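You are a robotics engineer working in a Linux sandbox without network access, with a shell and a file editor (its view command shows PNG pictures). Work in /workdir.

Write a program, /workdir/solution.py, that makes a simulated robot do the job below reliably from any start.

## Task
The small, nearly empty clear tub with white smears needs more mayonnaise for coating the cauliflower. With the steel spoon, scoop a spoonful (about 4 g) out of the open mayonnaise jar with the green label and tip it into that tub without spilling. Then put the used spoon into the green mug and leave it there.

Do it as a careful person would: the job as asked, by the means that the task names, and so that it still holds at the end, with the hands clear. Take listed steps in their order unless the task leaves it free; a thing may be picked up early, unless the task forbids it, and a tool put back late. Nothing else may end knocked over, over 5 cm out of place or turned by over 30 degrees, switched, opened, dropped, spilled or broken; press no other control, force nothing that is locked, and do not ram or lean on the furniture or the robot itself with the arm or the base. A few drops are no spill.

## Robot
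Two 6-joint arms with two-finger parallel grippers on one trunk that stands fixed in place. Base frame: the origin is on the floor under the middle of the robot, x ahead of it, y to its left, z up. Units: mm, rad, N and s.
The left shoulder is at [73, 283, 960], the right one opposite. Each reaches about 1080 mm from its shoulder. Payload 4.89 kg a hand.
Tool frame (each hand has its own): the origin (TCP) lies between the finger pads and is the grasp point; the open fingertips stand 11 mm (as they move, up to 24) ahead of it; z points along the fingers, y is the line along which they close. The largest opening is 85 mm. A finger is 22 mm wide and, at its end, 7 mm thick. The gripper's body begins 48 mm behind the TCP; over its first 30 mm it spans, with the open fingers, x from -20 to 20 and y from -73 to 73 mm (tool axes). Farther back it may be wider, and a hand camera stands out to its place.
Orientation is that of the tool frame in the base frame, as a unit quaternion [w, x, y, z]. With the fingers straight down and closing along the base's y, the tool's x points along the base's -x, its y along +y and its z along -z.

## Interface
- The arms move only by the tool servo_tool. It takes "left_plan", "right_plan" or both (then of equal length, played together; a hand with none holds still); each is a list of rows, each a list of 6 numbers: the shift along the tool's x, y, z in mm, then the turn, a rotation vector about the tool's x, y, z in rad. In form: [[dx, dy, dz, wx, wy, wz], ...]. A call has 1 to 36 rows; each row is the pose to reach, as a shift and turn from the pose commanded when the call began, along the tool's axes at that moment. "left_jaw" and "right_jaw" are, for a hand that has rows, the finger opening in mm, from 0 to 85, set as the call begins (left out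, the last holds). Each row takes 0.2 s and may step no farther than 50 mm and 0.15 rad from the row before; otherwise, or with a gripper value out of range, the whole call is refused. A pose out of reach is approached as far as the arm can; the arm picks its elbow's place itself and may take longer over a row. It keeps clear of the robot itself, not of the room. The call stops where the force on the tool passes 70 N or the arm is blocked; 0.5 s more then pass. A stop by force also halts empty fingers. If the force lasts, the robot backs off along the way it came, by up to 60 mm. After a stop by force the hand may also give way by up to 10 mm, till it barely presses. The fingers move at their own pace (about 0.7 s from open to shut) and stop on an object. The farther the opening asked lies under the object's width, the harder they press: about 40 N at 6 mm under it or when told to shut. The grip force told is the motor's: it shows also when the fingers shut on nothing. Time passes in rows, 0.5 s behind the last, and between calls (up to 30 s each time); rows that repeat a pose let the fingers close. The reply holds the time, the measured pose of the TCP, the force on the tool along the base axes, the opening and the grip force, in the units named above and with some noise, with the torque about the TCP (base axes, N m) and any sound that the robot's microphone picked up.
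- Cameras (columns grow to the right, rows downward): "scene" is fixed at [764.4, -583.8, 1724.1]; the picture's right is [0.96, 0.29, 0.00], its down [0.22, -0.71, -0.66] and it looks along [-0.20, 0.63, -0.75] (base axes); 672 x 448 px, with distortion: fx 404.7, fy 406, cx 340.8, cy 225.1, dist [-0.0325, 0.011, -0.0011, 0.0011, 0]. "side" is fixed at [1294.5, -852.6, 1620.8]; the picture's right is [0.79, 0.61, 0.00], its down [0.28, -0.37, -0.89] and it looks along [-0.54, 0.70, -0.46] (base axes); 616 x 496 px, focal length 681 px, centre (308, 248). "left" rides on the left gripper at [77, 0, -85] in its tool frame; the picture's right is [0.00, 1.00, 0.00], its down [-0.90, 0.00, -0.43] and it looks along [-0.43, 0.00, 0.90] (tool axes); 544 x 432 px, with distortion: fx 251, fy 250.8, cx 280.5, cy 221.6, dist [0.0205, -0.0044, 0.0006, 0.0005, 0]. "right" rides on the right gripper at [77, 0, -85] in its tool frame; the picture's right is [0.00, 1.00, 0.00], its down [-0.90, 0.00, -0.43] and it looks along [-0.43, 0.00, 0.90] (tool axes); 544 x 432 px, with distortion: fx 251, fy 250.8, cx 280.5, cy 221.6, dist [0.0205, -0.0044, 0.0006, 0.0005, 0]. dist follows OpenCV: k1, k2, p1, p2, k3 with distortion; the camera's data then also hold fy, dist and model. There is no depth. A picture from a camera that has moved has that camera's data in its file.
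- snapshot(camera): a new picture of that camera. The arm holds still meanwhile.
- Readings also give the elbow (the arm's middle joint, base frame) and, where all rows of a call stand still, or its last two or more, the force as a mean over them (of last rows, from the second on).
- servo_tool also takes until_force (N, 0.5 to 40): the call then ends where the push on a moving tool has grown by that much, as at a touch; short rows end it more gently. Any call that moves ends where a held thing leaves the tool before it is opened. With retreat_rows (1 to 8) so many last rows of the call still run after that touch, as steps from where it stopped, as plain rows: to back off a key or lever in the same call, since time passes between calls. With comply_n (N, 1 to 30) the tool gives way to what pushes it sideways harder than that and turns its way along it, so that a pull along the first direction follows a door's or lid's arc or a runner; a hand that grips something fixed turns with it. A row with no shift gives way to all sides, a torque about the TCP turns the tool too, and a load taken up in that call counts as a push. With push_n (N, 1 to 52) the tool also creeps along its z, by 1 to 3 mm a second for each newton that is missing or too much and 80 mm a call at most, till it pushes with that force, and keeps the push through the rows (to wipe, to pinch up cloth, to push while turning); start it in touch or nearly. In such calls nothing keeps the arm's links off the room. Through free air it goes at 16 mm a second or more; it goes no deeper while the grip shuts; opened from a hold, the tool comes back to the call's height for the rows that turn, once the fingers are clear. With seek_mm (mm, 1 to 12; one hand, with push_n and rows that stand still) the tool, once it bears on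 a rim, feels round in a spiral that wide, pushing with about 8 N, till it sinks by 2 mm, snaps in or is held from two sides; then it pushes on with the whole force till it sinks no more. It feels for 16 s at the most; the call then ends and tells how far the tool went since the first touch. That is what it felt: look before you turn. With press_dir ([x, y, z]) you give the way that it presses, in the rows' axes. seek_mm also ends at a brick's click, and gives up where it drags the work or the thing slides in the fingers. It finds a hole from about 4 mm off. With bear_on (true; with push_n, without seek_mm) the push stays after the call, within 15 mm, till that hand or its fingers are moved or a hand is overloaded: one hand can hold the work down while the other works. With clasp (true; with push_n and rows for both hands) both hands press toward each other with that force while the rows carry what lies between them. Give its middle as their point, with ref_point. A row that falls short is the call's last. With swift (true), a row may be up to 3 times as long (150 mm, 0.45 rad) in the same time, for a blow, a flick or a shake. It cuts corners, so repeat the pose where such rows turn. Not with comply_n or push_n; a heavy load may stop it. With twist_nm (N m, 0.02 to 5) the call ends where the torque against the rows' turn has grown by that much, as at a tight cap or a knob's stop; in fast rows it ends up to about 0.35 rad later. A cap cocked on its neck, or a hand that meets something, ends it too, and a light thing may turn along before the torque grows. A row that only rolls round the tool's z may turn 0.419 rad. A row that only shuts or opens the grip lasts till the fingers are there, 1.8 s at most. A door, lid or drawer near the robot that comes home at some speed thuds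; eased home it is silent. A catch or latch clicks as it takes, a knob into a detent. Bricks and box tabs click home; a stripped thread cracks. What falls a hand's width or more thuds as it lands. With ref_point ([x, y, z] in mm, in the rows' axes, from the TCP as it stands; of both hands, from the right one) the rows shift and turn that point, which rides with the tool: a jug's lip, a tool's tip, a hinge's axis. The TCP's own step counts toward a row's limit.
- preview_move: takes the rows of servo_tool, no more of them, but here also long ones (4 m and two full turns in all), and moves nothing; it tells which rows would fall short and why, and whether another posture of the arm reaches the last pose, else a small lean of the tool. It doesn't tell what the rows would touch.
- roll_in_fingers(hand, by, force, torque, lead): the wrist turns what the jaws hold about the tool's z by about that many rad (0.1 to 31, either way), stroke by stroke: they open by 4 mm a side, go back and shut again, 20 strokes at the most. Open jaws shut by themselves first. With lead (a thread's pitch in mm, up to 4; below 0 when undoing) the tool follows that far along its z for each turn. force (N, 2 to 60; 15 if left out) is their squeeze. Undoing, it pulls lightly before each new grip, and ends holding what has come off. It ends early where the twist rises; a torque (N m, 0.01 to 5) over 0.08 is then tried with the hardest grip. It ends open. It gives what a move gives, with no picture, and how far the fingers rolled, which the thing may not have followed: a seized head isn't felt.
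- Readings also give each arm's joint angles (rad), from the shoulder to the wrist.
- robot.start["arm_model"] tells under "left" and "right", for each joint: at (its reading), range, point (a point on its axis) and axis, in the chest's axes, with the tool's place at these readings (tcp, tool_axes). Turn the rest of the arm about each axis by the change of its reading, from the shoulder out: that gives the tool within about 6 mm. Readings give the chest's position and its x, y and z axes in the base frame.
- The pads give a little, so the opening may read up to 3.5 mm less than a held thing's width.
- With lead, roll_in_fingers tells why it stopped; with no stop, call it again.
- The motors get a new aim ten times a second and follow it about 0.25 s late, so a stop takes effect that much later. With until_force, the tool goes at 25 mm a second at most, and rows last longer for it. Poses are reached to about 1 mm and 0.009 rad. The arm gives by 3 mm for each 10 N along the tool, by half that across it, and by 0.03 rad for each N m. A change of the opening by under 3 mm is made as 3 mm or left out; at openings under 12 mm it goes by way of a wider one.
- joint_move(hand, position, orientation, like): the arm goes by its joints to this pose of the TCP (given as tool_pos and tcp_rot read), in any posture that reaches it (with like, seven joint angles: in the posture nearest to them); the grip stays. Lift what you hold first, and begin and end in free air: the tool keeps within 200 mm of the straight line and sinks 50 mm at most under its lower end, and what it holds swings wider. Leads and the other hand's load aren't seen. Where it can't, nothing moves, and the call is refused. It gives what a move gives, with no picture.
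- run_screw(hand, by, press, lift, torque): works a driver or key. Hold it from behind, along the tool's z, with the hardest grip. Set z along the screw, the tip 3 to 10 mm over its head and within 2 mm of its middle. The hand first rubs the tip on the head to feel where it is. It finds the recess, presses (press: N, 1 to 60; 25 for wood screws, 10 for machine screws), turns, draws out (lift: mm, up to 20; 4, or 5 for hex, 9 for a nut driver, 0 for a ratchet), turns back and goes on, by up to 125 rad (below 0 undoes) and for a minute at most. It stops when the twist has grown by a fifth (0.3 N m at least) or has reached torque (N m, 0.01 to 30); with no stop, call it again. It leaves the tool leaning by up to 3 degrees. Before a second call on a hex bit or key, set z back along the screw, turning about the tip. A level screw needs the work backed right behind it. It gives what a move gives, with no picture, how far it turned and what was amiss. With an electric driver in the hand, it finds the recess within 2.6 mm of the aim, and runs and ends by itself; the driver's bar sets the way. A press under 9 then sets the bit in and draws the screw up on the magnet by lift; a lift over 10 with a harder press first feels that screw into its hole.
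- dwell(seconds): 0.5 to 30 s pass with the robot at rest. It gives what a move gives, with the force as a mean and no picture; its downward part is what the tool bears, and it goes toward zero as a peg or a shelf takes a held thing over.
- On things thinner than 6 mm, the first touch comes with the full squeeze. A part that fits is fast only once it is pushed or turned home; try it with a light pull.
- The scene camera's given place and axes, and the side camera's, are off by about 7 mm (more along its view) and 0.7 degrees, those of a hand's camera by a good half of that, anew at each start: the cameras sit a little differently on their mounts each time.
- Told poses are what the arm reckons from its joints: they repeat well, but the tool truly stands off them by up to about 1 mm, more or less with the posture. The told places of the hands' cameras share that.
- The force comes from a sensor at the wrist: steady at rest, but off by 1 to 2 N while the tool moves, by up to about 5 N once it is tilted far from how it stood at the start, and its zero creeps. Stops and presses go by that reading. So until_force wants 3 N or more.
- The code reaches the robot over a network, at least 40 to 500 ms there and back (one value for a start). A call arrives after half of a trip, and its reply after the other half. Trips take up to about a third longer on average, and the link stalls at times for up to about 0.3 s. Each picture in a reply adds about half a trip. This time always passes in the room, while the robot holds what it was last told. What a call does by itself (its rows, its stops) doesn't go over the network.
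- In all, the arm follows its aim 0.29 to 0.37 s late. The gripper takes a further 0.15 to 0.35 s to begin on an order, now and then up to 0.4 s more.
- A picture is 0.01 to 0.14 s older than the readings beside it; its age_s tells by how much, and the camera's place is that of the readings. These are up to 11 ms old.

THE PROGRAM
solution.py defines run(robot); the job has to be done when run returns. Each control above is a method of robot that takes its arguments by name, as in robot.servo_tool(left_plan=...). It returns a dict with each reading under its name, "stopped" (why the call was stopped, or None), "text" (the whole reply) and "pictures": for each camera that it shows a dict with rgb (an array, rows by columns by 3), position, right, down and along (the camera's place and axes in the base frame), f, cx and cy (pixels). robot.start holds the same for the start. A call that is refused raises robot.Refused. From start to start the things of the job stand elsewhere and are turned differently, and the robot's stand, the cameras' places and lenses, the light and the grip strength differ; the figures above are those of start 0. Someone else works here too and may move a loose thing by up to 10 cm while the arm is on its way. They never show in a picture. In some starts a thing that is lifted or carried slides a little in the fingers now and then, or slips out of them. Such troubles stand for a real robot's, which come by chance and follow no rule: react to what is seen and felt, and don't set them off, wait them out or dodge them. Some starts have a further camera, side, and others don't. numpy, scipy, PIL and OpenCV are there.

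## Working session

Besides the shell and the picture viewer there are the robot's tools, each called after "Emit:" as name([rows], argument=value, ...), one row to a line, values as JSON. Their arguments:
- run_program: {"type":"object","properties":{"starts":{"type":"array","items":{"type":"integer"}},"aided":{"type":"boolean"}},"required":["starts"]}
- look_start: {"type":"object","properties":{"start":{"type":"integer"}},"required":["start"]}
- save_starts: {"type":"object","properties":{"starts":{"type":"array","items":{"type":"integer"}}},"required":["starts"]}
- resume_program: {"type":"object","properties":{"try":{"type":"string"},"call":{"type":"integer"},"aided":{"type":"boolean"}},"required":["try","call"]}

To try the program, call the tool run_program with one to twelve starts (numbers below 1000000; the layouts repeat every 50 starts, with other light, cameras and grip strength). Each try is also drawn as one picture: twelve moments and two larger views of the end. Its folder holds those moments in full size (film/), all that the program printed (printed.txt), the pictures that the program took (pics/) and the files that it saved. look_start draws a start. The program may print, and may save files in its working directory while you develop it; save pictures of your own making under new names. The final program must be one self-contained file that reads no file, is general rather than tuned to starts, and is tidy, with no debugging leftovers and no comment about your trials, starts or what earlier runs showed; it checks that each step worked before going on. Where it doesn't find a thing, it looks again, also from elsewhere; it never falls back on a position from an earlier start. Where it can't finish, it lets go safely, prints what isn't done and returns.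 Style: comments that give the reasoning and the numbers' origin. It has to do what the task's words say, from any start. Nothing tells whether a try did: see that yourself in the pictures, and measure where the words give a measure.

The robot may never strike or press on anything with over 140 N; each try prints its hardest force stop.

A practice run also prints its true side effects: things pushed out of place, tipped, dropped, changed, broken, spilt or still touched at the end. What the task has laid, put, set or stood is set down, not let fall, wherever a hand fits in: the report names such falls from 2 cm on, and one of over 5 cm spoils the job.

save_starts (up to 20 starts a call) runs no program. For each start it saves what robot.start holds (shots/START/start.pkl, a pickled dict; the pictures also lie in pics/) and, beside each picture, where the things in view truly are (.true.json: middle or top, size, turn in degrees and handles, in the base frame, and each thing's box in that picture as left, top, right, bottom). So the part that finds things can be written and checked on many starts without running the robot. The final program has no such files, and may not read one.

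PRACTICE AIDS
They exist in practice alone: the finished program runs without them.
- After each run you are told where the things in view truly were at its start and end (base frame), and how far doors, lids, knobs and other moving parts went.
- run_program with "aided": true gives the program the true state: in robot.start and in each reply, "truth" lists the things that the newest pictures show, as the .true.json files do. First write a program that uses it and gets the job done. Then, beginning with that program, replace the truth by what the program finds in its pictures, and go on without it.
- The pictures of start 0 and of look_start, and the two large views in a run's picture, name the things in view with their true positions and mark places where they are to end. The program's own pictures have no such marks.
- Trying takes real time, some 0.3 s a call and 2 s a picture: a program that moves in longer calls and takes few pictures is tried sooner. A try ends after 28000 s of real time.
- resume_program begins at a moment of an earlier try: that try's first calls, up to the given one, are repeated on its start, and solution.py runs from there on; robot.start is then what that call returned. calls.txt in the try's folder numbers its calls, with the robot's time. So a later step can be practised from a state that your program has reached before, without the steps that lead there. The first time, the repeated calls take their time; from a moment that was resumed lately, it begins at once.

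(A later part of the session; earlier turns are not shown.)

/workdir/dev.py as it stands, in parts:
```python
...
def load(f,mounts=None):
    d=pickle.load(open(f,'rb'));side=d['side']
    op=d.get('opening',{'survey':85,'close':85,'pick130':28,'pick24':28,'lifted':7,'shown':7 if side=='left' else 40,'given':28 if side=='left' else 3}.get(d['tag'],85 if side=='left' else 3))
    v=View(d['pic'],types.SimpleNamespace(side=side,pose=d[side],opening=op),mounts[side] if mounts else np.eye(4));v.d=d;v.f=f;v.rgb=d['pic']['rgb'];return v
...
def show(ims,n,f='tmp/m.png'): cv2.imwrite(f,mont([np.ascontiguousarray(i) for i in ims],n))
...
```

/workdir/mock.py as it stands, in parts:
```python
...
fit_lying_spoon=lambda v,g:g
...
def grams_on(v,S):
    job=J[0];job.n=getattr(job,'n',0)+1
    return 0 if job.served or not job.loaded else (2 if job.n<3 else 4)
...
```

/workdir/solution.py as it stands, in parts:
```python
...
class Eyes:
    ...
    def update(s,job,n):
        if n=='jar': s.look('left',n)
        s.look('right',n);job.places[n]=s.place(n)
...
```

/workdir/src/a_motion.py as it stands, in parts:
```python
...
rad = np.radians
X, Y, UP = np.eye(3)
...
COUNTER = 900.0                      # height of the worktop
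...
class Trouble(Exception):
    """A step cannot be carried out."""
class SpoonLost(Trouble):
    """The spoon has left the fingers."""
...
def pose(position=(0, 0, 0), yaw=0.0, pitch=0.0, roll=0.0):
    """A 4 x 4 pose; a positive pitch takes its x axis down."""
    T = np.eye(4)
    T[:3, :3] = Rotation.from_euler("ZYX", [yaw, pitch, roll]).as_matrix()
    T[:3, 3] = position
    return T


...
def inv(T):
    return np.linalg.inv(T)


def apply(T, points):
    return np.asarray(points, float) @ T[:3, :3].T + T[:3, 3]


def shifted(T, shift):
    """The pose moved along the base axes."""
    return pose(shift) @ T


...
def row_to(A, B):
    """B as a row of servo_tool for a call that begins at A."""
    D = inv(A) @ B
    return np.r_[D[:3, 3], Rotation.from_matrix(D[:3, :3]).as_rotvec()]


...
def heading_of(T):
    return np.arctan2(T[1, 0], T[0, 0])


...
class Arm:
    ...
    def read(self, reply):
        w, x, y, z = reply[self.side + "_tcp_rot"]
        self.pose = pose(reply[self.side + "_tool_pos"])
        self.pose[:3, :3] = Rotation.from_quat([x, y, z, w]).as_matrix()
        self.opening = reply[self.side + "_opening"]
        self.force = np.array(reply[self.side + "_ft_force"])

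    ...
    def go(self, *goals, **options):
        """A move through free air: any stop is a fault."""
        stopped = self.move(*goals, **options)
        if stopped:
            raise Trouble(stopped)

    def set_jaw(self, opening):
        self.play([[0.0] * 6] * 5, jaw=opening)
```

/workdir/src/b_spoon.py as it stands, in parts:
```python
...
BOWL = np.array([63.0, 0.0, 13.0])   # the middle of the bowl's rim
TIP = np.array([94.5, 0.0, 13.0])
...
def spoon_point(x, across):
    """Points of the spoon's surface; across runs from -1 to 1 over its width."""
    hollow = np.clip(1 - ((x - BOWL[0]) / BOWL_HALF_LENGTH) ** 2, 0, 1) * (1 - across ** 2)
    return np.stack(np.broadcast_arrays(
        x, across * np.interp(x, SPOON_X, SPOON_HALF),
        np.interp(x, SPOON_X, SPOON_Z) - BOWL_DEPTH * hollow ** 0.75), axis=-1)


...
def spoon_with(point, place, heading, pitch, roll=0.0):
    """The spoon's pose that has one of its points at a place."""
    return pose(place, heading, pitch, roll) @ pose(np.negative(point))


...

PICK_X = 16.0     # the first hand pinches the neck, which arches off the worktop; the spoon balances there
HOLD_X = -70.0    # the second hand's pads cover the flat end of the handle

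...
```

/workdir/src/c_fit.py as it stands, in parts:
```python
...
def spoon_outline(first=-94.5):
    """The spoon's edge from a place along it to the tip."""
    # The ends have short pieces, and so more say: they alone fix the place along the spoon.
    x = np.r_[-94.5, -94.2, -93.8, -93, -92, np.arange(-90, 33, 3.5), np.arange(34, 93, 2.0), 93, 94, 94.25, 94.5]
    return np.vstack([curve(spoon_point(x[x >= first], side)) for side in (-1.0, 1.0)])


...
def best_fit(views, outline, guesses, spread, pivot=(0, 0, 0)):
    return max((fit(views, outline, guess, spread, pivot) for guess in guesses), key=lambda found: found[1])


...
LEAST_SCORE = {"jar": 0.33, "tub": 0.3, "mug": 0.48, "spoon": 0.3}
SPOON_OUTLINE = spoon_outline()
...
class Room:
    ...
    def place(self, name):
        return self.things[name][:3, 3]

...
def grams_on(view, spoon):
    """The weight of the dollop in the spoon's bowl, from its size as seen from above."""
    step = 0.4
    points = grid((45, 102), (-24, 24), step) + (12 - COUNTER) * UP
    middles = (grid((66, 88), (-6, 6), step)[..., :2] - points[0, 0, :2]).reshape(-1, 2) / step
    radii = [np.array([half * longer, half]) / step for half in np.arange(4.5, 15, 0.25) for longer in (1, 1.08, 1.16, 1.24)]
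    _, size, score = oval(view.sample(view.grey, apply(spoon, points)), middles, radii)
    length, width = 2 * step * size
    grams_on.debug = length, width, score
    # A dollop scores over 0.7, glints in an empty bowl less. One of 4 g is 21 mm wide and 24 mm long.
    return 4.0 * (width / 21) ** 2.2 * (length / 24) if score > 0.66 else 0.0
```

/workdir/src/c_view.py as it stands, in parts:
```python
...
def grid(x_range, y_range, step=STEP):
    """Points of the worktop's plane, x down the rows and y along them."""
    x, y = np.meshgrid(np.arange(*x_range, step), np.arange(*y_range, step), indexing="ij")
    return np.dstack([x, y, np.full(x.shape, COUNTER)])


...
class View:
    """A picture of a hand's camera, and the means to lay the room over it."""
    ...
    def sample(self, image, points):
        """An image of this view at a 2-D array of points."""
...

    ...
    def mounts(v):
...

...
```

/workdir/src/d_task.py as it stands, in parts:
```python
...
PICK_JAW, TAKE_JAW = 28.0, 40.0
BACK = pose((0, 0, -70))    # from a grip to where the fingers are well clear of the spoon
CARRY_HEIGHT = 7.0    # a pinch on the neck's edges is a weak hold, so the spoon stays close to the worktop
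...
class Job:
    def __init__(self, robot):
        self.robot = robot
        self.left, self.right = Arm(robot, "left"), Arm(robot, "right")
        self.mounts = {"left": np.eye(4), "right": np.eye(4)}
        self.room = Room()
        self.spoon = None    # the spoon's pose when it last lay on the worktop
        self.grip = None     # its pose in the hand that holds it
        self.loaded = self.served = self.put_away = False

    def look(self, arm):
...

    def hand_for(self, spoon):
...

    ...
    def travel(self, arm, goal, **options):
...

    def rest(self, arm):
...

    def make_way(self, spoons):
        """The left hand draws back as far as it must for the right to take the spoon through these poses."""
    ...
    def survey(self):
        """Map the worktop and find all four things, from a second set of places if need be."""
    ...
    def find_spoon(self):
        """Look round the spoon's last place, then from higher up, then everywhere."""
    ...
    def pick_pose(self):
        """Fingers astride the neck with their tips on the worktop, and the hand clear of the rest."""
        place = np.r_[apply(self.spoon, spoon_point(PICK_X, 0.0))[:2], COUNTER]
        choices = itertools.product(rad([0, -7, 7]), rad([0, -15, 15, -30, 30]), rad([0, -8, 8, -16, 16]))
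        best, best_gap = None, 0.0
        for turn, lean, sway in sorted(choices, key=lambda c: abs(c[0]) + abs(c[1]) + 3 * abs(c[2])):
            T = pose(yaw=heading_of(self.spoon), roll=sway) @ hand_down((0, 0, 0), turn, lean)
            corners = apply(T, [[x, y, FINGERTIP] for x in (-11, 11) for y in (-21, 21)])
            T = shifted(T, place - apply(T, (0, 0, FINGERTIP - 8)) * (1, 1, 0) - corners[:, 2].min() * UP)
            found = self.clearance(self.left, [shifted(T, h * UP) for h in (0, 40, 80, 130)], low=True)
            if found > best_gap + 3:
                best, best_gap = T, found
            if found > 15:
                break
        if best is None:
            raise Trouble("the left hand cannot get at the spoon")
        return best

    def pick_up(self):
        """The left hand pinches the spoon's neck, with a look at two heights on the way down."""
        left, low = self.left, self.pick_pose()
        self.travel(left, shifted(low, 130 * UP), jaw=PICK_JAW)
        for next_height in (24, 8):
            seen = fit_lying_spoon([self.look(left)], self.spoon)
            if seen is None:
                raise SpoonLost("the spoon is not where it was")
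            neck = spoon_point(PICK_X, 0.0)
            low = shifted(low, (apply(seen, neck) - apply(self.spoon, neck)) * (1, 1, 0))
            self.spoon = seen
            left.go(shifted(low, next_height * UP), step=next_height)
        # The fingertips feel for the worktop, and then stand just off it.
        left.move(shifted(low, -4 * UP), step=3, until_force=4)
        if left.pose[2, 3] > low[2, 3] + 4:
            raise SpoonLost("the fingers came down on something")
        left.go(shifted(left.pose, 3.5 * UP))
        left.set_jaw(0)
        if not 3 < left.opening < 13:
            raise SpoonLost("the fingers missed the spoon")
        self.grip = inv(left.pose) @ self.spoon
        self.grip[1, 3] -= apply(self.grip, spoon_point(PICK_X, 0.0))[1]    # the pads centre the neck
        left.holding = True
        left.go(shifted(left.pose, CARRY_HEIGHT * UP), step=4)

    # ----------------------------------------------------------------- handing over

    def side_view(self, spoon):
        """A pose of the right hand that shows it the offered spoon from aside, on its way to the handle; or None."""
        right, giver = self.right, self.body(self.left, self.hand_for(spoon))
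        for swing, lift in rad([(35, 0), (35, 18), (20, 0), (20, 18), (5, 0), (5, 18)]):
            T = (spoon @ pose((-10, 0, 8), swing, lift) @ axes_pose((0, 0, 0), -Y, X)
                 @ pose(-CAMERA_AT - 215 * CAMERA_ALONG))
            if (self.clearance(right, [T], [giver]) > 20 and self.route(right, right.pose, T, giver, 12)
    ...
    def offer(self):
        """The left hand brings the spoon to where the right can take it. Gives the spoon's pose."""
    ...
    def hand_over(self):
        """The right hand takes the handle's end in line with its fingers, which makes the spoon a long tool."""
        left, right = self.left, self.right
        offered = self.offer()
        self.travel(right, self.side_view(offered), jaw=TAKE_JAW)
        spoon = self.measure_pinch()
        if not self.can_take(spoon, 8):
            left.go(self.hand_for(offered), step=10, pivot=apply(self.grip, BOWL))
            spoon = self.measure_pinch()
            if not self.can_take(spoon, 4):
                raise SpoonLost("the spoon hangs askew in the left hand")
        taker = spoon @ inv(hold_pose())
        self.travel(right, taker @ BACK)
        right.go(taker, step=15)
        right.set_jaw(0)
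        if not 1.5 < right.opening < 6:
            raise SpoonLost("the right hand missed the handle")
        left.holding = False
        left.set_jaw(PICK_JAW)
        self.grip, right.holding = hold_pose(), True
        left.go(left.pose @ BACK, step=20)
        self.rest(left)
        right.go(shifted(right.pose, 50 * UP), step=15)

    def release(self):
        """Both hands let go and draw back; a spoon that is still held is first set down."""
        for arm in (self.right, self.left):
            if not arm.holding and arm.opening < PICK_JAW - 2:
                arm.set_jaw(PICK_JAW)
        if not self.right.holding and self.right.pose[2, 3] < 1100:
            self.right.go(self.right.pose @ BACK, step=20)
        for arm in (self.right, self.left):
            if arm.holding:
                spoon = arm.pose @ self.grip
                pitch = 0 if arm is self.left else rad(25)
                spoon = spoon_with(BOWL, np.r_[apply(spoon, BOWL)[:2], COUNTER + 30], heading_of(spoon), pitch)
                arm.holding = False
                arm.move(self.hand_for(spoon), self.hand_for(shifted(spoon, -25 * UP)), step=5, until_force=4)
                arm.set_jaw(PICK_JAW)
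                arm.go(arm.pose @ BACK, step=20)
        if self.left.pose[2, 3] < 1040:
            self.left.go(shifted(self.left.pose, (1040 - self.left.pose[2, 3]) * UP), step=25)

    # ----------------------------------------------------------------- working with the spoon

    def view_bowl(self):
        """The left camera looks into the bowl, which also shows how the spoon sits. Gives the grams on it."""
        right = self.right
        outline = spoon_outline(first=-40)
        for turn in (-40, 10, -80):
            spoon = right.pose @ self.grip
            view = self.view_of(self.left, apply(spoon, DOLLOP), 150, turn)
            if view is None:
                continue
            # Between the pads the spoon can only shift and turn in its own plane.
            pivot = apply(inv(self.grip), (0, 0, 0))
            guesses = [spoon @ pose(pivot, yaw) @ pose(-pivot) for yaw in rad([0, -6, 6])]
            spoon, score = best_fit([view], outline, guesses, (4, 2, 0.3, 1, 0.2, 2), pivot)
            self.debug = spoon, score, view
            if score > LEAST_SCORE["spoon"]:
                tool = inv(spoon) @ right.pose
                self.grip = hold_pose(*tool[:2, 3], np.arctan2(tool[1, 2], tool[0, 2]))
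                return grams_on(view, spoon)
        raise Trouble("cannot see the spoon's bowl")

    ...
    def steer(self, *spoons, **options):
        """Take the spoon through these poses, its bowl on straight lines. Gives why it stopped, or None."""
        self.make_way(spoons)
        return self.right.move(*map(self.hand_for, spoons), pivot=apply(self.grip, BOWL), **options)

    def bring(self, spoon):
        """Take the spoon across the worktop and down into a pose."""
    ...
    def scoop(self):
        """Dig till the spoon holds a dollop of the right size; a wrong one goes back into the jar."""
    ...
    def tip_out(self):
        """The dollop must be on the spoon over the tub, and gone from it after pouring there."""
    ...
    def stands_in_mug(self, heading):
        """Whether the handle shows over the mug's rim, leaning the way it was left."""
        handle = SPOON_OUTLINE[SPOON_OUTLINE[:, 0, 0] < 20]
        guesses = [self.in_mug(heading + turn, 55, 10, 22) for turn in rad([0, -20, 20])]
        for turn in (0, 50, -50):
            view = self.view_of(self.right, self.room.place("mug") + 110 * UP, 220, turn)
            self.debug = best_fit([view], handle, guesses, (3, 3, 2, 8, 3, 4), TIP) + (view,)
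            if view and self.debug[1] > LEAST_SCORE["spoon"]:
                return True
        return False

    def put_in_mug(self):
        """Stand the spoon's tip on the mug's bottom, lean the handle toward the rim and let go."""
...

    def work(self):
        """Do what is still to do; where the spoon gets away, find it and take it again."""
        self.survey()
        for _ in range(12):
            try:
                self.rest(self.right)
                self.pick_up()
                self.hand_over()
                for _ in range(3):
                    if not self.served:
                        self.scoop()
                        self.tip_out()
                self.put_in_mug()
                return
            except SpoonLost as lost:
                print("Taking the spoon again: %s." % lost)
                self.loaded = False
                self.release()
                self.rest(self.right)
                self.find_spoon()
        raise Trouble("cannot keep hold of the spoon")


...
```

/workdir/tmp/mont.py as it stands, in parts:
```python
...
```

```bash
cd /workdir; cat dev.py; cat tmp/vw.py; ls runs | tail -5; ls runs/$(ls runs | tail -1) | head -20; du -sh runs; df -h . | tail -1
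```

```text
import pickle,glob,sys,time,types,os
sys.path.insert(0,'/workdir/tmp')
from mont import mont
exec(''.join(open('/workdir/src/'+f).read() for f in ['a_motion.py','b_spoon.py','c_view.py']+(['c_fit.py'] if os.path.exists('/workdir/src/c_fit.py') else [])))
np.set_printoptions(precision=1,suppress=True,linewidth=200)
AREA=grid((460,1000),(-620,720),1.5)
def load(f,mounts=None):
    d=pickle.load(open(f,'rb'));side=d['side']
    op=d.get('opening',{'survey':85,'close':85,'pick130':28,'pick24':28,'lifted':7,'shown':7 if side=='left' else 40,'given':28 if side=='left' else 3}.get(d['tag'],85 if side=='left' else 3))
    v=View(d['pic'],types.SimpleNamespace(side=side,pose=d[side],opening=op),mounts[side] if mounts else np.eye(4));v.d=d;v.f=f;v.rgb=d['pic']['rgb'];return v
def views(run,pat,mounts=None): return [load(f,mounts) for f in sorted(glob.glob(run+'/v*_'+pat+'*.pkl'))]
def mounts_of(run):
    f=run+'/mounts.pk'
    if not os.path.exists(f):
        src=run
        if not glob.glob(run+'/v*survey*'): src=[r for r in sorted(glob.glob('runs/*_'+run.split('_')[-1])) if glob.glob(r+'/v*survey*')][-1]
        pickle.dump(calibrate(views(src,'survey'),AREA),open(f,'wb'))
    return pickle.load(open(f,'rb'))
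def distinct():
    R={}
    for r in sorted(glob.glob('runs/*')):
        if len(glob.glob(r+'/v*survey*'))>=10: R.setdefault(r.split('start')[1],r)
    return list(R.values())
def show(ims,n,f='tmp/m.png'): cv2.imwrite(f,mont([np.ascontiguousarray(i) for i in ims],n))
def g8(a,lo,hi): return cv2.cvtColor(np.clip((a-lo)/(hi-lo)*255,0,255).astype(np.uint8),cv2.COLOR_GRAY2BGR)
NAMES={'jar':'vegan mayonnaise jar','tub':'mayonnaise tub','mug':'mug','spoon':'spoon'}
def true_place(v,n):
    t=v.d['known'][NAMES[n]];c=np.array(t['centre'],float);c[2]=900
    if n=='mug': c-=18.5*level(rad(t['yaw']))
    return c
def true_lying(v):
    t=v.d['known']['spoon'];return pose(np.r_[t['centre'][:2],900],rad(t['yaw']))
def diff(A,B):
    r=row_to(A,B);return np.r_[r[:3],np.degrees(r[3:])]
def overlay(v,outl,T,sc=3,pad=15,size=None):
    p=v.project(apply(T,outl[:,0]));im=cv2.resize(v.rgb[...,::-1],None,fx=sc,fy=sc,interpolation=cv2.INTER_CUBIC)
    for q,s in zip(p,v.shows(apply(T,outl[:,0]))): cv2.circle(im,tuple(np.round((q+.5)*sc-.5).astype(int)),1,(0,0,255) if s else (255,0,0),-1)
    lo=np.clip((p.min(0)-pad)*sc,0,None).astype(int);hi=((p.max(0)+pad)*sc).astype(int)
    im=im[lo[1]:hi[1],lo[0]:hi[0]]
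    if size and im.size:
        k=size/max(im.shape[:2]);im=cv2.resize(im,None,fx=k,fy=k,interpolation=cv2.INTER_AREA if k<1 else cv2.INTER_LINEAR)
    return im if im.size else np.zeros((5,5,3),np.uint8)
def allruns(tag): return [r for r in sorted(glob.glob('runs/*')) if glob.glob(r+'/v*_'+tag+'*.pkl')]
import sys,pickle,cv2,numpy as np,glob
sys.path.insert(0,'/workdir/tmp')
from mont import mont
# vw.py NCOLS SCALE x0,y0,x1,y1 pkls...
n=int(sys.argv[1]);sc=float(sys.argv[2]);b=[int(v) for v in sys.argv[3].split(',')];ims=[]
for f in sys.argv[4:]:
    im=pickle.load(open(f,'rb'))['pic']['rgb'][b[1]:b[3],b[0]:b[2],::-1]
    im=cv2.resize(im,None,fx=sc,fy=sc,interpolation=cv2.INTER_CUBIC if sc>1 else cv2.INTER_AREA)
    cv2.putText(im,f.replace('runs/','').replace('.pkl','').replace('start',''),(5,15),0,0.5,(0,0,255),1)
    ims.append(im)
cv2.imwrite('/workdir/tmp/m.png',mont(ims,n))
018_start8
018_start9
019_start11
020_start11
021_start11
calls.txt
film
film.png
mounts.pk
pics
printed.txt
solution.py
v01_a_left.pkl
v02_load00_0_8_left.pkl
v03_load01_0_2_left.pkl
v04_load02_0_14_left.pkl
v05_load03_0_8_left.pkl
v06_load04_-3_8_left.pkl
v07_load05_3_8_left.pkl
v08_load06_-3_2_left.pkl
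v09_load07_3_14_left.pkl
v10_load08_0_8_left.pkl
v11_load09_0_8_left.pkl
1.1G	runs
/dev/vda        252G  2.7G   79G   4% /
```

```bash
cd /workdir; python - <<'EOF'
s=open('src/d_task.py').read()
a=s.index('    def pick_up(self');b=s.index('    # ----------------------------------------------------------------- handing over')
s=s[:a]+'''    def pick_up(self):
        """The left hand pinches the spoon's neck, with a look at two heights on the way down."""
        left, low = self.left, self.pick_pose()
        self.travel(left, shifted(low, 130 * UP), jaw=PICK_JAW)
        for height in (130, 24):
            left.go(shifted(low, height * UP), step=24)
            seen = fit_lying_spoon([self.look(left)], self.spoon)
            if seen is None:
                raise SpoonLost("the spoon is not where it was")
            low = shifted(low, (apply(seen, NECK) - apply(self.spoon, NECK)) * (1, 1, 0))
            self.spoon = seen
        # The fingertips feel for the worktop, and then stand just off it.
        left.move(shifted(low, 18 * UP), shifted(low, -4 * UP), step=3, until_force=4)
        if left.pose[2, 3] > low[2, 3] + 4:
            raise SpoonLost("the fingers came down on something")
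        left.go(shifted(left.pose, 3.5 * UP))
        left.set_jaw(0)
        if not 3 < left.opening < 13:
            raise SpoonLost("the fingers missed the spoon")
        # The pads turn the neck into line with them, and centre it.
        askew = np.arcsin(left.pose[:3, 1] @ self.spoon[:3, 0])
        self.grip = inv(left.pose) @ self.spoon @ pose(NECK, askew) @ pose(-NECK)
        self.grip[1, 3] -= apply(self.grip, NECK)[1]
        left.holding = True
        left.go(shifted(left.pose, CARRY_HEIGHT * UP), step=4)

'''+s[b:]
s=s.replace("apply(self.spoon, spoon_point(PICK_X, 0.0))","apply(self.spoon, NECK)")
s=s.replace('''        """Take the spoon through these poses, its bowl on straight lines. Gives why it stopped, or None."""
        self.make_way(spoons)
        return self.right.move(*map(self.hand_for, spoons), pivot=apply(self.grip, BOWL), **options)
''','''        """Take the spoon through these poses, its bowl on straight lines. True if it felt a touch."""
        self.make_way(spoons)
        move = self.right.move if "until_force" in options else self.right.go
        return bool(move(*map(self.hand_for, spoons), pivot=apply(self.grip, BOWL), **options))
''')
a=s.index('    def release(self');b=s.index('    # ----------------------------------------------------------------- working with the spoon')
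s=s[:a]+'''    def release(self):
        """Both hands let go and draw back; a spoon that is still held is first set down."""
        left, right = self.left, self.right
        if not right.holding:
            right.set_jaw(TAKE_JAW)
            if right.pose[2, 3] < 1100:
                right.go(right.pose @ BACK, step=20)
        for arm in (right, left):
            if arm.holding:
                if arm is right:
                    self.bring(shifted(self.offered, 30 * UP))
                spoon = arm.pose @ self.grip
                # The right hand's body keeps the handle from lying flat.
                spoon = spoon_with(BOWL, np.r_[apply(spoon, BOWL)[:2], COUNTER + 32], heading_of(spoon), rad(25) * (arm is right))
                arm.holding = False
                arm.move(self.hand_for(spoon), self.hand_for(shifted(spoon, -25 * UP)), step=5, until_force=4)
                arm.set_jaw(PICK_JAW)
                arm.go(arm.pose @ BACK, step=20)
        left.set_jaw(max(PICK_JAW, left.opening))
        if left.pose[2, 3] < 1040:
            left.go(shifted(left.pose, (1040 - left.pose[2, 3]) * UP), step=25)

'''+s[b:]
s=s.replace("        offered = self.offer()\n","        offered = self.offered = self.offer()\n")
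s=s.replace("        self.grip = None     # its pose in the hand that holds it\n","        self.grip = None     # its pose in the hand that holds it\n        self.offered = None  # its pose when it went from hand to hand\n")
a=s.index('    def work(self')
s=s[:a]+'''    def serve(self):
        for _ in range(3):
            self.scoop()
            self.tip_out()
            if self.served:
                return
        raise Trouble("the dollop does not stay on the spoon")

    def work(self):
        """Do what is still to do; where the spoon gets away, find it and take it again."""
        self.survey()
        for _ in range(12):
            try:
                self.rest(self.right)
                self.pick_up()
                self.hand_over()
                if not self.served:
                    self.serve()
                self.put_in_mug()
                return
            except SpoonLost as lost:
                print("Taking the spoon again: %s." % lost)
                self.loaded = False
                self.release()
                self.rest(self.right)
                self.find_spoon()
        raise Trouble("cannot keep hold of the spoon")

    def wind_up(self):
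        """Leave things safe: a spoon that is still held goes into the mug or onto the worktop, the hands go clear."""
        steps = [self.put_in_mug] * self.right.holding + [self.release] * (not self.put_away)
        for step in steps + [lambda: self.rest(self.left), lambda: self.rest(self.right)]:
            with contextlib.suppress(Trouble, self.robot.Refused):
                step()


def run(robot):
    job = Job(robot)
    try:
        job.work()
    except (Trouble, robot.Refused) as trouble:
        print("Stopped: %s." % trouble)
    job.wind_up()
    if not job.served:
        print("Not done: no mayonnaise has gone into the tub.")
    if not job.put_away:
        print("Not done: the spoon is not in the mug.")
'''
s=s.replace("            self.debug = spoon, score, view\n","")
s=s.replace('''            self.debug = best_fit([view], handle, guesses, (3, 3, 2, 8, 3, 4), TIP) + (view,)
            if view and self.debug[1] > LEAST_SCORE["spoon"]:''','''            if view and best_fit([view], handle, guesses, (3, 3, 2, 8, 3, 4), TIP)[1] > LEAST_SCORE["spoon"]:''')
open('src/d_task.py','w').write(s)
s=open('src/b_spoon.py').read()
s=s.replace("PICK_X = 16.0     # the first hand pinches the neck, which arches off the worktop; the spoon balances there\n","NECK = spoon_point(16.0, 0.0)    # the first hand pinches here, where the spoon arches off the worktop and balances\n")
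open('src/b_spoon.py','w').write(s)
s=open('src/c_fit.py').read()
s=s.replace("    grams_on.debug = length, width, score\n","")
open('src/c_fit.py','w').write(s)
EOF
grep -n PICK_X src/*.py
cat > src/z_dev.py <<'EOF'


# ---- development hook
import pickle as _pk, traceback as _tb, time as _tm
_D = dict(n=0, known={}, f=None, clock=0, job=None)
def _log(*a):
    with open("diag.txt", "a") as f: print("%5.0f" % _D["clock"], *a, file=f)
np.set_printoptions(precision=1, suppress=True, linewidth=200)
def _stack(): return [f.name for f in _tb.extract_stack() if f.name in Job.__dict__ and f.name not in ("work", "look", "view_of", "views_of", "serve")]
def _look(self, arm):
    reply = self.robot.snapshot(camera=arm.side)
    arm.read(reply)
    _D["n"] += 1; _D["clock"] = reply["clock"]; _D["job"] = self
    for t in reply.get("truth") or []:
        if isinstance(t, dict): _D["known"][t["name"]] = t
    st = _stack(); tag = "survey" if "sweep" in st else "-".join(x.replace("_", "") for x in st[-2:])
    pic = {k: (np.array(v) if k == "rgb" else v) for k, v in reply["pictures"][arm.side].items()}
    _D["f"] = "v%02d_%s_%s.pkl" % (_D["n"], tag, arm.side)
    _pk.dump(dict(pic=pic, side=arm.side, tag=tag, truth=reply.get("truth"), known=dict(_D["known"]), left=self.left.pose, right=self.right.pose,
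                  grip=self.grip, opening=arm.opening, spoon=self.spoon, things=dict(self.room.things), mounts=self.mounts), open(_D["f"], "wb"))
    return View(reply["pictures"][arm.side], arm, self.mounts[arm.side])
Job.look = _look
def _d(A, B):
    r = row_to(A, B); return np.r_[r[:3], np.degrees(r[3:])]
def _wrap(owner, name, say):
    old = owner[name] if isinstance(owner, dict) else getattr(owner, name)
    def new(*a, **k):
        r = old(*a, **k)
        try: say(r, *a, **k)
        except Exception as e: _log("hook", name, repr(e))
        return r
    if isinstance(owner, dict): owner[name] = new
    else: setattr(owner, name, new)
def _fit(r, views, outline, guess, *a, **k):
    if "best_fit" not in [f.name for f in _tb.extract_stack()]:
        _log(_D["f"], "fit", len(outline), "%.2f" % r[1], r[0][:3, 3], _d(guess, r[0]))
_wrap(globals(), "fit", _fit)
_wrap(globals(), "best_fit", lambda r, v, o, g, *a, **k: _log(_D["f"], "best", len(o), "%.2f" % r[1], r[0][:3, 3], _d(g[len(g) // 2 if len(o) == len(SPOON_OUTLINE) and len(g) == 3 else 0], r[0])))
_wrap(globals(), "oval", lambda r, *a: _log("   oval", r[0] * 0.4 + (45, -24), r[1] * 0.8, "%.2f" % r[2]))
def _g(r, *a):
    _log("   grams %.1f" % r)
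    if r: print("g%.1f" % r, end=" ")
_wrap(globals(), "grams_on", _g)
_wrap(globals(), "has_its_colour", lambda r, v, n, p: r or _log("   colour", n, r))
_wrap(Job, "survey", lambda r, s: _log("survey edge", s.room.edge, s.room.back, {n: s.room.place(n)[:2] for n in s.room.things}, s.spoon[:2, 3], "%.0f" % np.degrees(heading_of(s.spoon))))
_wrap(Job, "offer", lambda r, s: _log("offer", r[:3, 3], "heading %.0f pitch %.0f" % (np.degrees(heading_of(r)), -np.degrees(np.arcsin(r[2, 0])))))
_wrap(Job, "low_way", lambda r, s, g: _log("low_way", len(r) if r else None))
_wrap(Job, "dig", lambda r, s, h, d: _log("dig %.0f %.1f" % (np.degrees(h), d), r))
_wrap(Arm, "set_jaw", lambda r, s, o: _log("jaw", s.side, o, "->", s.opening, s.force))
_wrap(Arm, "play", lambda r, s, *a, **k: r and _log("stopped", _stack()[-3:], r, s.pose[:3, 3], s.force))
_ti = Trouble.__init__
def _t(self, *a):
    _log("RAISE", type(self).__name__, a, _stack()); _ti(self, *a)
Trouble.__init__ = _t
EOF
cat > build.sh <<'EOF'
cd /workdir; cat src/a_motion.py src/b_spoon.py src/c_view.py src/c_fit.py src/d_task.py "$@" > solution.py; python -c "import ast;ast.parse(open('solution.py').read())"
EOF
bash build.sh src/z_dev.py; python mock.py 0 | head -5
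```

```text
0 197s cpu 2.1 gap 26 48   
1 186s cpu 2.7 gap 26 5   
2 185s cpu 1.8 gap 27 27   
3 183s cpu 2.2 gap 35 22   
4 182s cpu 2.2 gap 25 32   
```

Emit:
run_program(starts=[4], aided=true)

```text
start 4: the program crashed; ended at 5 s after 3 calls; force stops 0; side effects: none; picture: runs/022_start4/film.png
truly, at the start (base frame, mm): spoon middle [665.0, 420.0, 909.0], turned -114.0 degrees; vegan mayonnaise jar middle [618.0, 187.0, 963.0], turned 152.0 degrees; mayonnaise tub middle [662.0, -32.0, 920.0], turned -149.0 degrees; mug middle [702.0, -283.0, 947.0], turned -73.0 degrees
truly, at the end (base frame, mm): spoon middle [665.0, 420.0, 909.0], turned -114.0 degrees; vegan mayonnaise jar middle [618.0, 187.0, 963.0], turned 152.0 degrees; mayonnaise tub middle [662.0, -32.0, 920.0], turned -149.0 degrees; mug middle [702.0, -283.0, 947.0], turned -73.0 degrees; mayonnaise-coated cauliflower slice middle [885.0, 61.0, 908.0], turned -84.0 degrees; narrow cauliflower slice middle [850.0, 218.0, 915.0], turned -82.0 degrees; crumb tub middle [922.0, -125.0, 926.0], turned -73.0 degrees; small cauliflower slice middle [947.0, 225.0, 915.0], turned -100.0 degrees
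Traceback (most recent call last):
  File "solution.py", line 1295, in run
    job.work()
    ~~~~~~~~^^
  File "solution.py", line 1266, in work
    self.survey()
    ~~~~~~~~~~~^^
  File "solution.py", line 1330, in new
    r = old(*a, **k)
  File "solution.py", line 840, in survey
    views += self.sweep(sign)
             ~~~~~~~~~~^^^^^^
  File "solution.py", line 833, in sweep
    views.append(self.look(arm))
                 ~~~~~~~~~^^^^^
  File "solution.py", line 1314, in _look
    arm.read(reply)
    ~~~~~~~~^^^^^^^
  File "solution.py", line 142, in read
    w, x, y, z = reply[self.side + "_tcp_rot"]
                 ~~~~~^^^^^^^^^^^^^^^^^^^^^^^^
KeyError: 'right_tcp_rot'
```

```bash
cd /workdir; python - <<'EOF'
s=open('src/d_task.py').read()
s=s.replace('''        reply = self.robot.snapshot(camera=arm.side)
        arm.read(reply)
        return View(reply["pictures"][arm.side], arm, self.mounts[arm.side])''','''        return View(self.robot.snapshot(camera=arm.side)["pictures"][arm.side], arm, self.mounts[arm.side])''')
open('src/d_task.py','w').write(s)
s=open('src/z_dev.py').read()
s=s.replace("    arm.read(reply)\n","").replace('_D["clock"] = reply["clock"]; ','')
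s+='''_wrap(Arm, "read", lambda r, s, reply: _D.update(clock=reply["clock"]))
'''
open('src/z_dev.py','w').write(s)
EOF
bash build.sh src/z_dev.py
```

```text
(no output)
```

Emit:
run_program(starts=[4], aided=true)

```text
start 4: the program ran to its end; ended at 261 s after 98 calls; force stops 0; side effects: none; picture: runs/023_start4/film.png
truly, at the start (base frame, mm): spoon middle [665.0, 420.0, 909.0], turned -114.0 degrees; vegan mayonnaise jar middle [618.0, 187.0, 963.0], turned 152.0 degrees; mayonnaise tub middle [662.0, -32.0, 920.0], turned -149.0 degrees; mug middle [702.0, -283.0, 947.0], turned -73.0 degrees
truly, at the end (base frame, mm): spoon middle [664.0, -274.0, 989.0], turned 13.0 degrees; vegan mayonnaise jar middle [618.0, 187.0, 963.0], turned 152.0 degrees; mayonnaise tub middle [662.0, -32.0, 920.0], turned -149.0 degrees; mug middle [702.0, -283.0, 947.0], turned -73.0 degrees
truly, parts that move: kitchen scale tare button slides from 0 (shut) to 2 (open) mm: -0 at the start, -0 to -0 on the way, -0 at the end; top left drawer unit drawer slides from 0 (shut) to 475 (open) mm: 0 at the start, 0 to 0 on the way, 0 at the end
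g0.4 g2.7 g3.8 g5.0
```

```bash
cd /workdir; cat runs/023_start4/diag.txt
```

```text
   31 v10_survey_left.pkl fit 96 0.69 [ 697.  -266.1  900. ] [-0.  -1.1  0.   0.   0.   0. ]
   31 v10_survey_left.pkl fit 192 0.50 [618.3 188.1 900. ] [0.8 0.1 0.  0.  0.  0. ]
   31 v10_survey_left.pkl fit 96 0.43 [661.7 -31.8 900. ] [1.  0.3 0.  0.  0.  0.8]
   31 v10_survey_left.pkl fit 148 0.43 [664.8 420.6 900. ] [ 3.6 -1.   0.   0.   0.  -1.5]
   31 v10_survey_left.pkl best 148 0.43 [664.7 420.5 900. ] [ 0.1 -0.   0.  -0.3 -0.1 -0. ]
   31 survey edge 527.5 824.5 {'mug': array([ 697. , -266.1]), 'jar': array([618.3, 188.1]), 'tub': array([661.7, -31.8])} [664.7 420.5] -113
   62 v11_pickup_left.pkl fit 148 0.53 [665.1 420.  900. ] [ 0.3  0.5  0.  -0.   0.  -0.3]
   62 v11_pickup_left.pkl best 148 0.55 [663.5 420.6 901.5] [  0.1  -1.7   1.5 -10.   -0.4  -0.5]
   66 v12_pickup_left.pkl fit 148 0.56 [663.  420.4 901.6] [ 0.4 -0.4  0.  -0.  -0.   0.1]
   66 v12_pickup_left.pkl best 148 0.61 [663.5 420.3 899.8] [-0.2  0.7 -1.7  2.9  0.3  0.2]
   70 stopped ['pick_up'] stopped in row 12 (left hand): the force on the tool changed by as much as was asked; the commanded pose now lies on the row's line, as far along as the tool got [659.7 404.7 923.5] [ 0.  -0.1  2. ]
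   74 jaw left 0 -> 6.4 [0.  0.1 0.6]
   75 low_way 32
   86 offer [662.5 400.  945.4] heading 29 pitch 28
   92 v14_handover-measurepinch_right.pkl best 148 0.37 [660.8 401.  945.2] [-0.3  1.6 -0.6  4.   1.  -1.2]
   92 v14_handover-measurepinch_right.pkl fit 148 0.37 [660.7 401.2 945.1] [ 0.   0.2 -0.2 -0.3 -0.1 -0.2]
  102 jaw right 0 -> 3.6 [-1.2 -2.7  0. ]
  104 jaw left 28.0 -> 28.0 [0.4 0.6 0.2]
  125 v15_scoop-viewbowl_left.pkl best 108 0.51 [ 571.5  136.  1060.4] [ 1.3 -0.4  0.  -0.4 -0.   0.9]
  125    oval [66.   3.6] [10.5 10.5] 0.69
  125    grams 0.4
  131 v16_dig-stillthere_right.pkl fit 192 0.37 [617.5 187.2 900. ] [-0.7 -0.9  0.   0.   0.   0. ]
  141 dig 47 0.0 True
  143 v17_scoop-viewbowl_left.pkl best 108 0.47 [ 569.4  134.6 1060.2] [-0.4 -0.  -0.  -0.2  0.   0.7]
  143    oval [81.2 -0.8] [20.5 19. ] 0.74
  143    grams 2.7
  167 v18_scoop-viewbowl_left.pkl best 108 0.46 [ 570.   135.9 1061.1] [ 0.1  0.4  0.1  0.3 -0.  -0.6]
  167    oval [66.   2.8] [10. 10.] 0.61
  167    grams 0.0
  173 v19_dig-stillthere_right.pkl fit 192 0.38 [617.7 187.6 900. ] [-0.6 -0.5  0.   0.   0.   0. ]
  183 dig 47 1.3 True
  185 v20_scoop-viewbowl_left.pkl best 108 0.49 [ 570.1  135.2 1060.8] [-0.  -0.5  0.1 -0.1 -0.1  0.7]
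  185    oval [81.6 -0.4] [22.7 21. ] 0.73
  185    grams 3.8
  198 v21_tipout-stillthere_right.pkl fit 96 0.55 [660.6 -31.6 900. ] [-0.9  0.8  0.   0.   0.   0.2]
  202 v22_tipout-viewbowl_left.pkl best 108 0.43 [ 589.6  -79.3 1012.8] [ 0.  -0.3 -0.8  0.9  0.4 -0.6]
  202    oval [80.8  0.4] [27.3 22. ] 0.73
  202    grams 5.0
  210 v23_tipout-stillthere_right.pkl fit 96 0.54 [660.4 -31.8 900. ] [-1.1  0.7  0.   0.   0.  -0.1]
  225 v24_tipout-viewbowl_left.pkl best 108 0.41 [ 589.7  -78.  1013.2] [ 0.3  0.2  0.4  0.8 -0.2  0.3]
  225    oval [70.8 -0.8] [9. 9.] 0.62
  225    grams 0.0
  239 v25_putinmug-stillthere_right.pkl fit 96 0.59 [ 696.  -265.3  900. ] [-1.   0.9  0.   0.   0.   0. ]
  246 stopped ['put_in_mug', 'steer'] stopped in row 27 (right hand): the force on the tool changed by as much as was asked; the commanded pose now lies on the row's line, as far along as the tool got [ 648.5 -274.9 1057.6] [-0.4  0.  -0.2]
  251 jaw right 40.0 -> 40.0 [-0.5 -0.6 -0.5]
  258 v26_putinmug-standsinmug_right.pkl best 72 0.65 [ 659.3 -275.1  988.9] [-5.   0.1  8.5 -2.2  6.6 -0.5]
```

View /workdir/runs/023_start4/film.png

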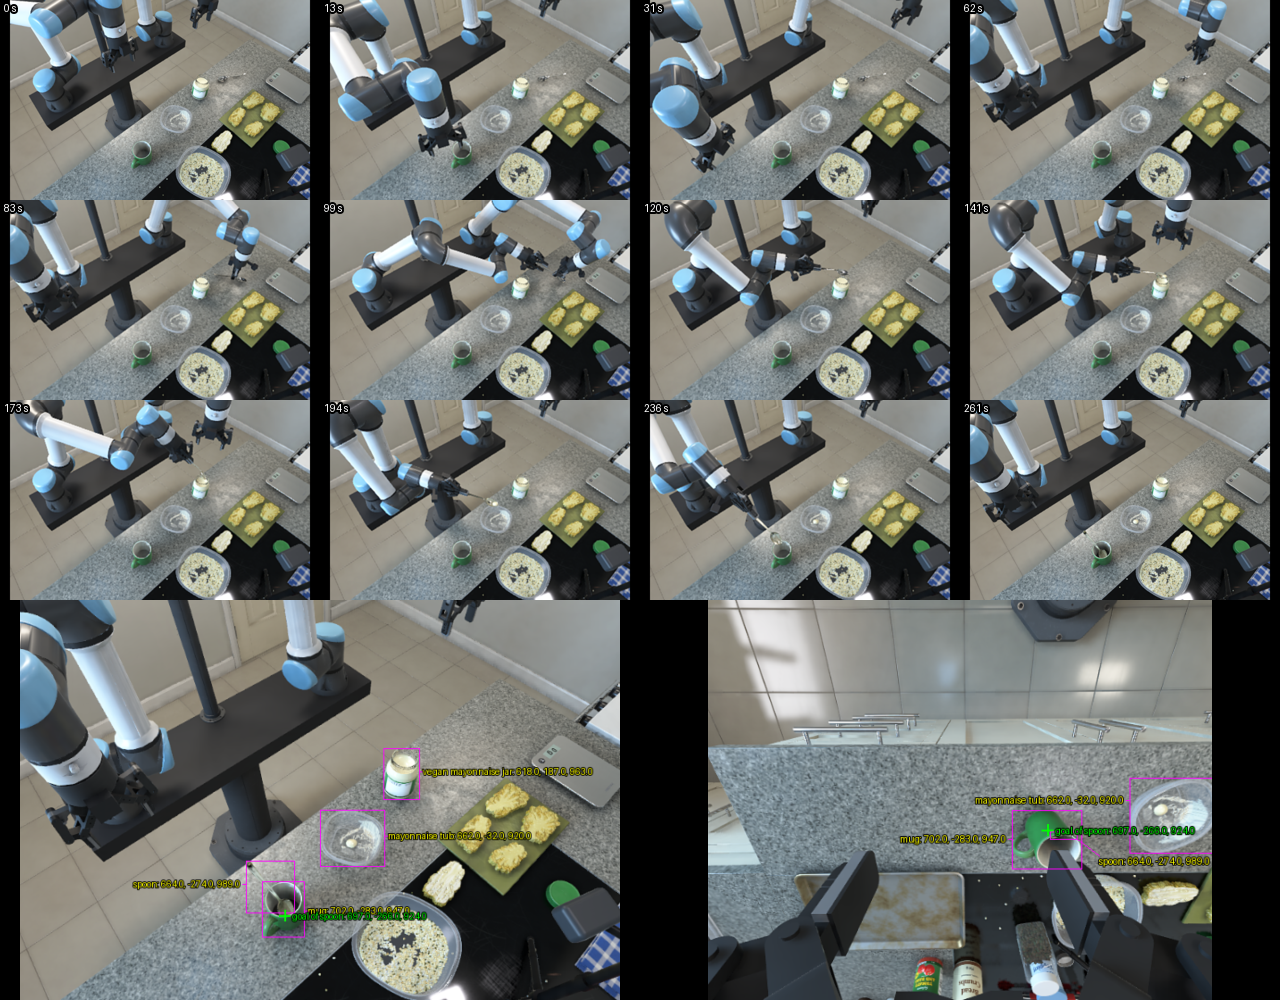

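```bash
cd /workdir; cat > t13.py <<'EOF'
from dev import *
ims=[]
for f in sys.argv[1:]:
    d=pickle.load(open(f,'rb'));v=load(f,d['mounts'])
    spoon=d['right']@d['grip'];pivot=apply(inv(d['grip']),(0,0,0))
    spoon,sc=best_fit([v],spoon_outline(-40),[spoon@pose(pivot,y)@pose(-pivot) for y in rad([0,-6,6])],(4,2,.3,1,.2,2),pivot)
    pts=grid((30,105),(-26,26),0.2)+(12-COUNTER)*UP
    im=v.sample(v.rgb[...,::-1].copy(),apply(spoon,pts))
    cv2.putText(im,f.split('/')[1][:3]+f.split('/')[1][9:]+' '+f.split('/')[2][:3]+' %.1f'%grams_on(v,spoon),(5,15),0,.5,(0,0,255),1);ims.append(im)
show(ims,min(len(ims),6))
EOF
python t13.py runs/023_start4/v*viewbowl*
```

```text
(no output)
```

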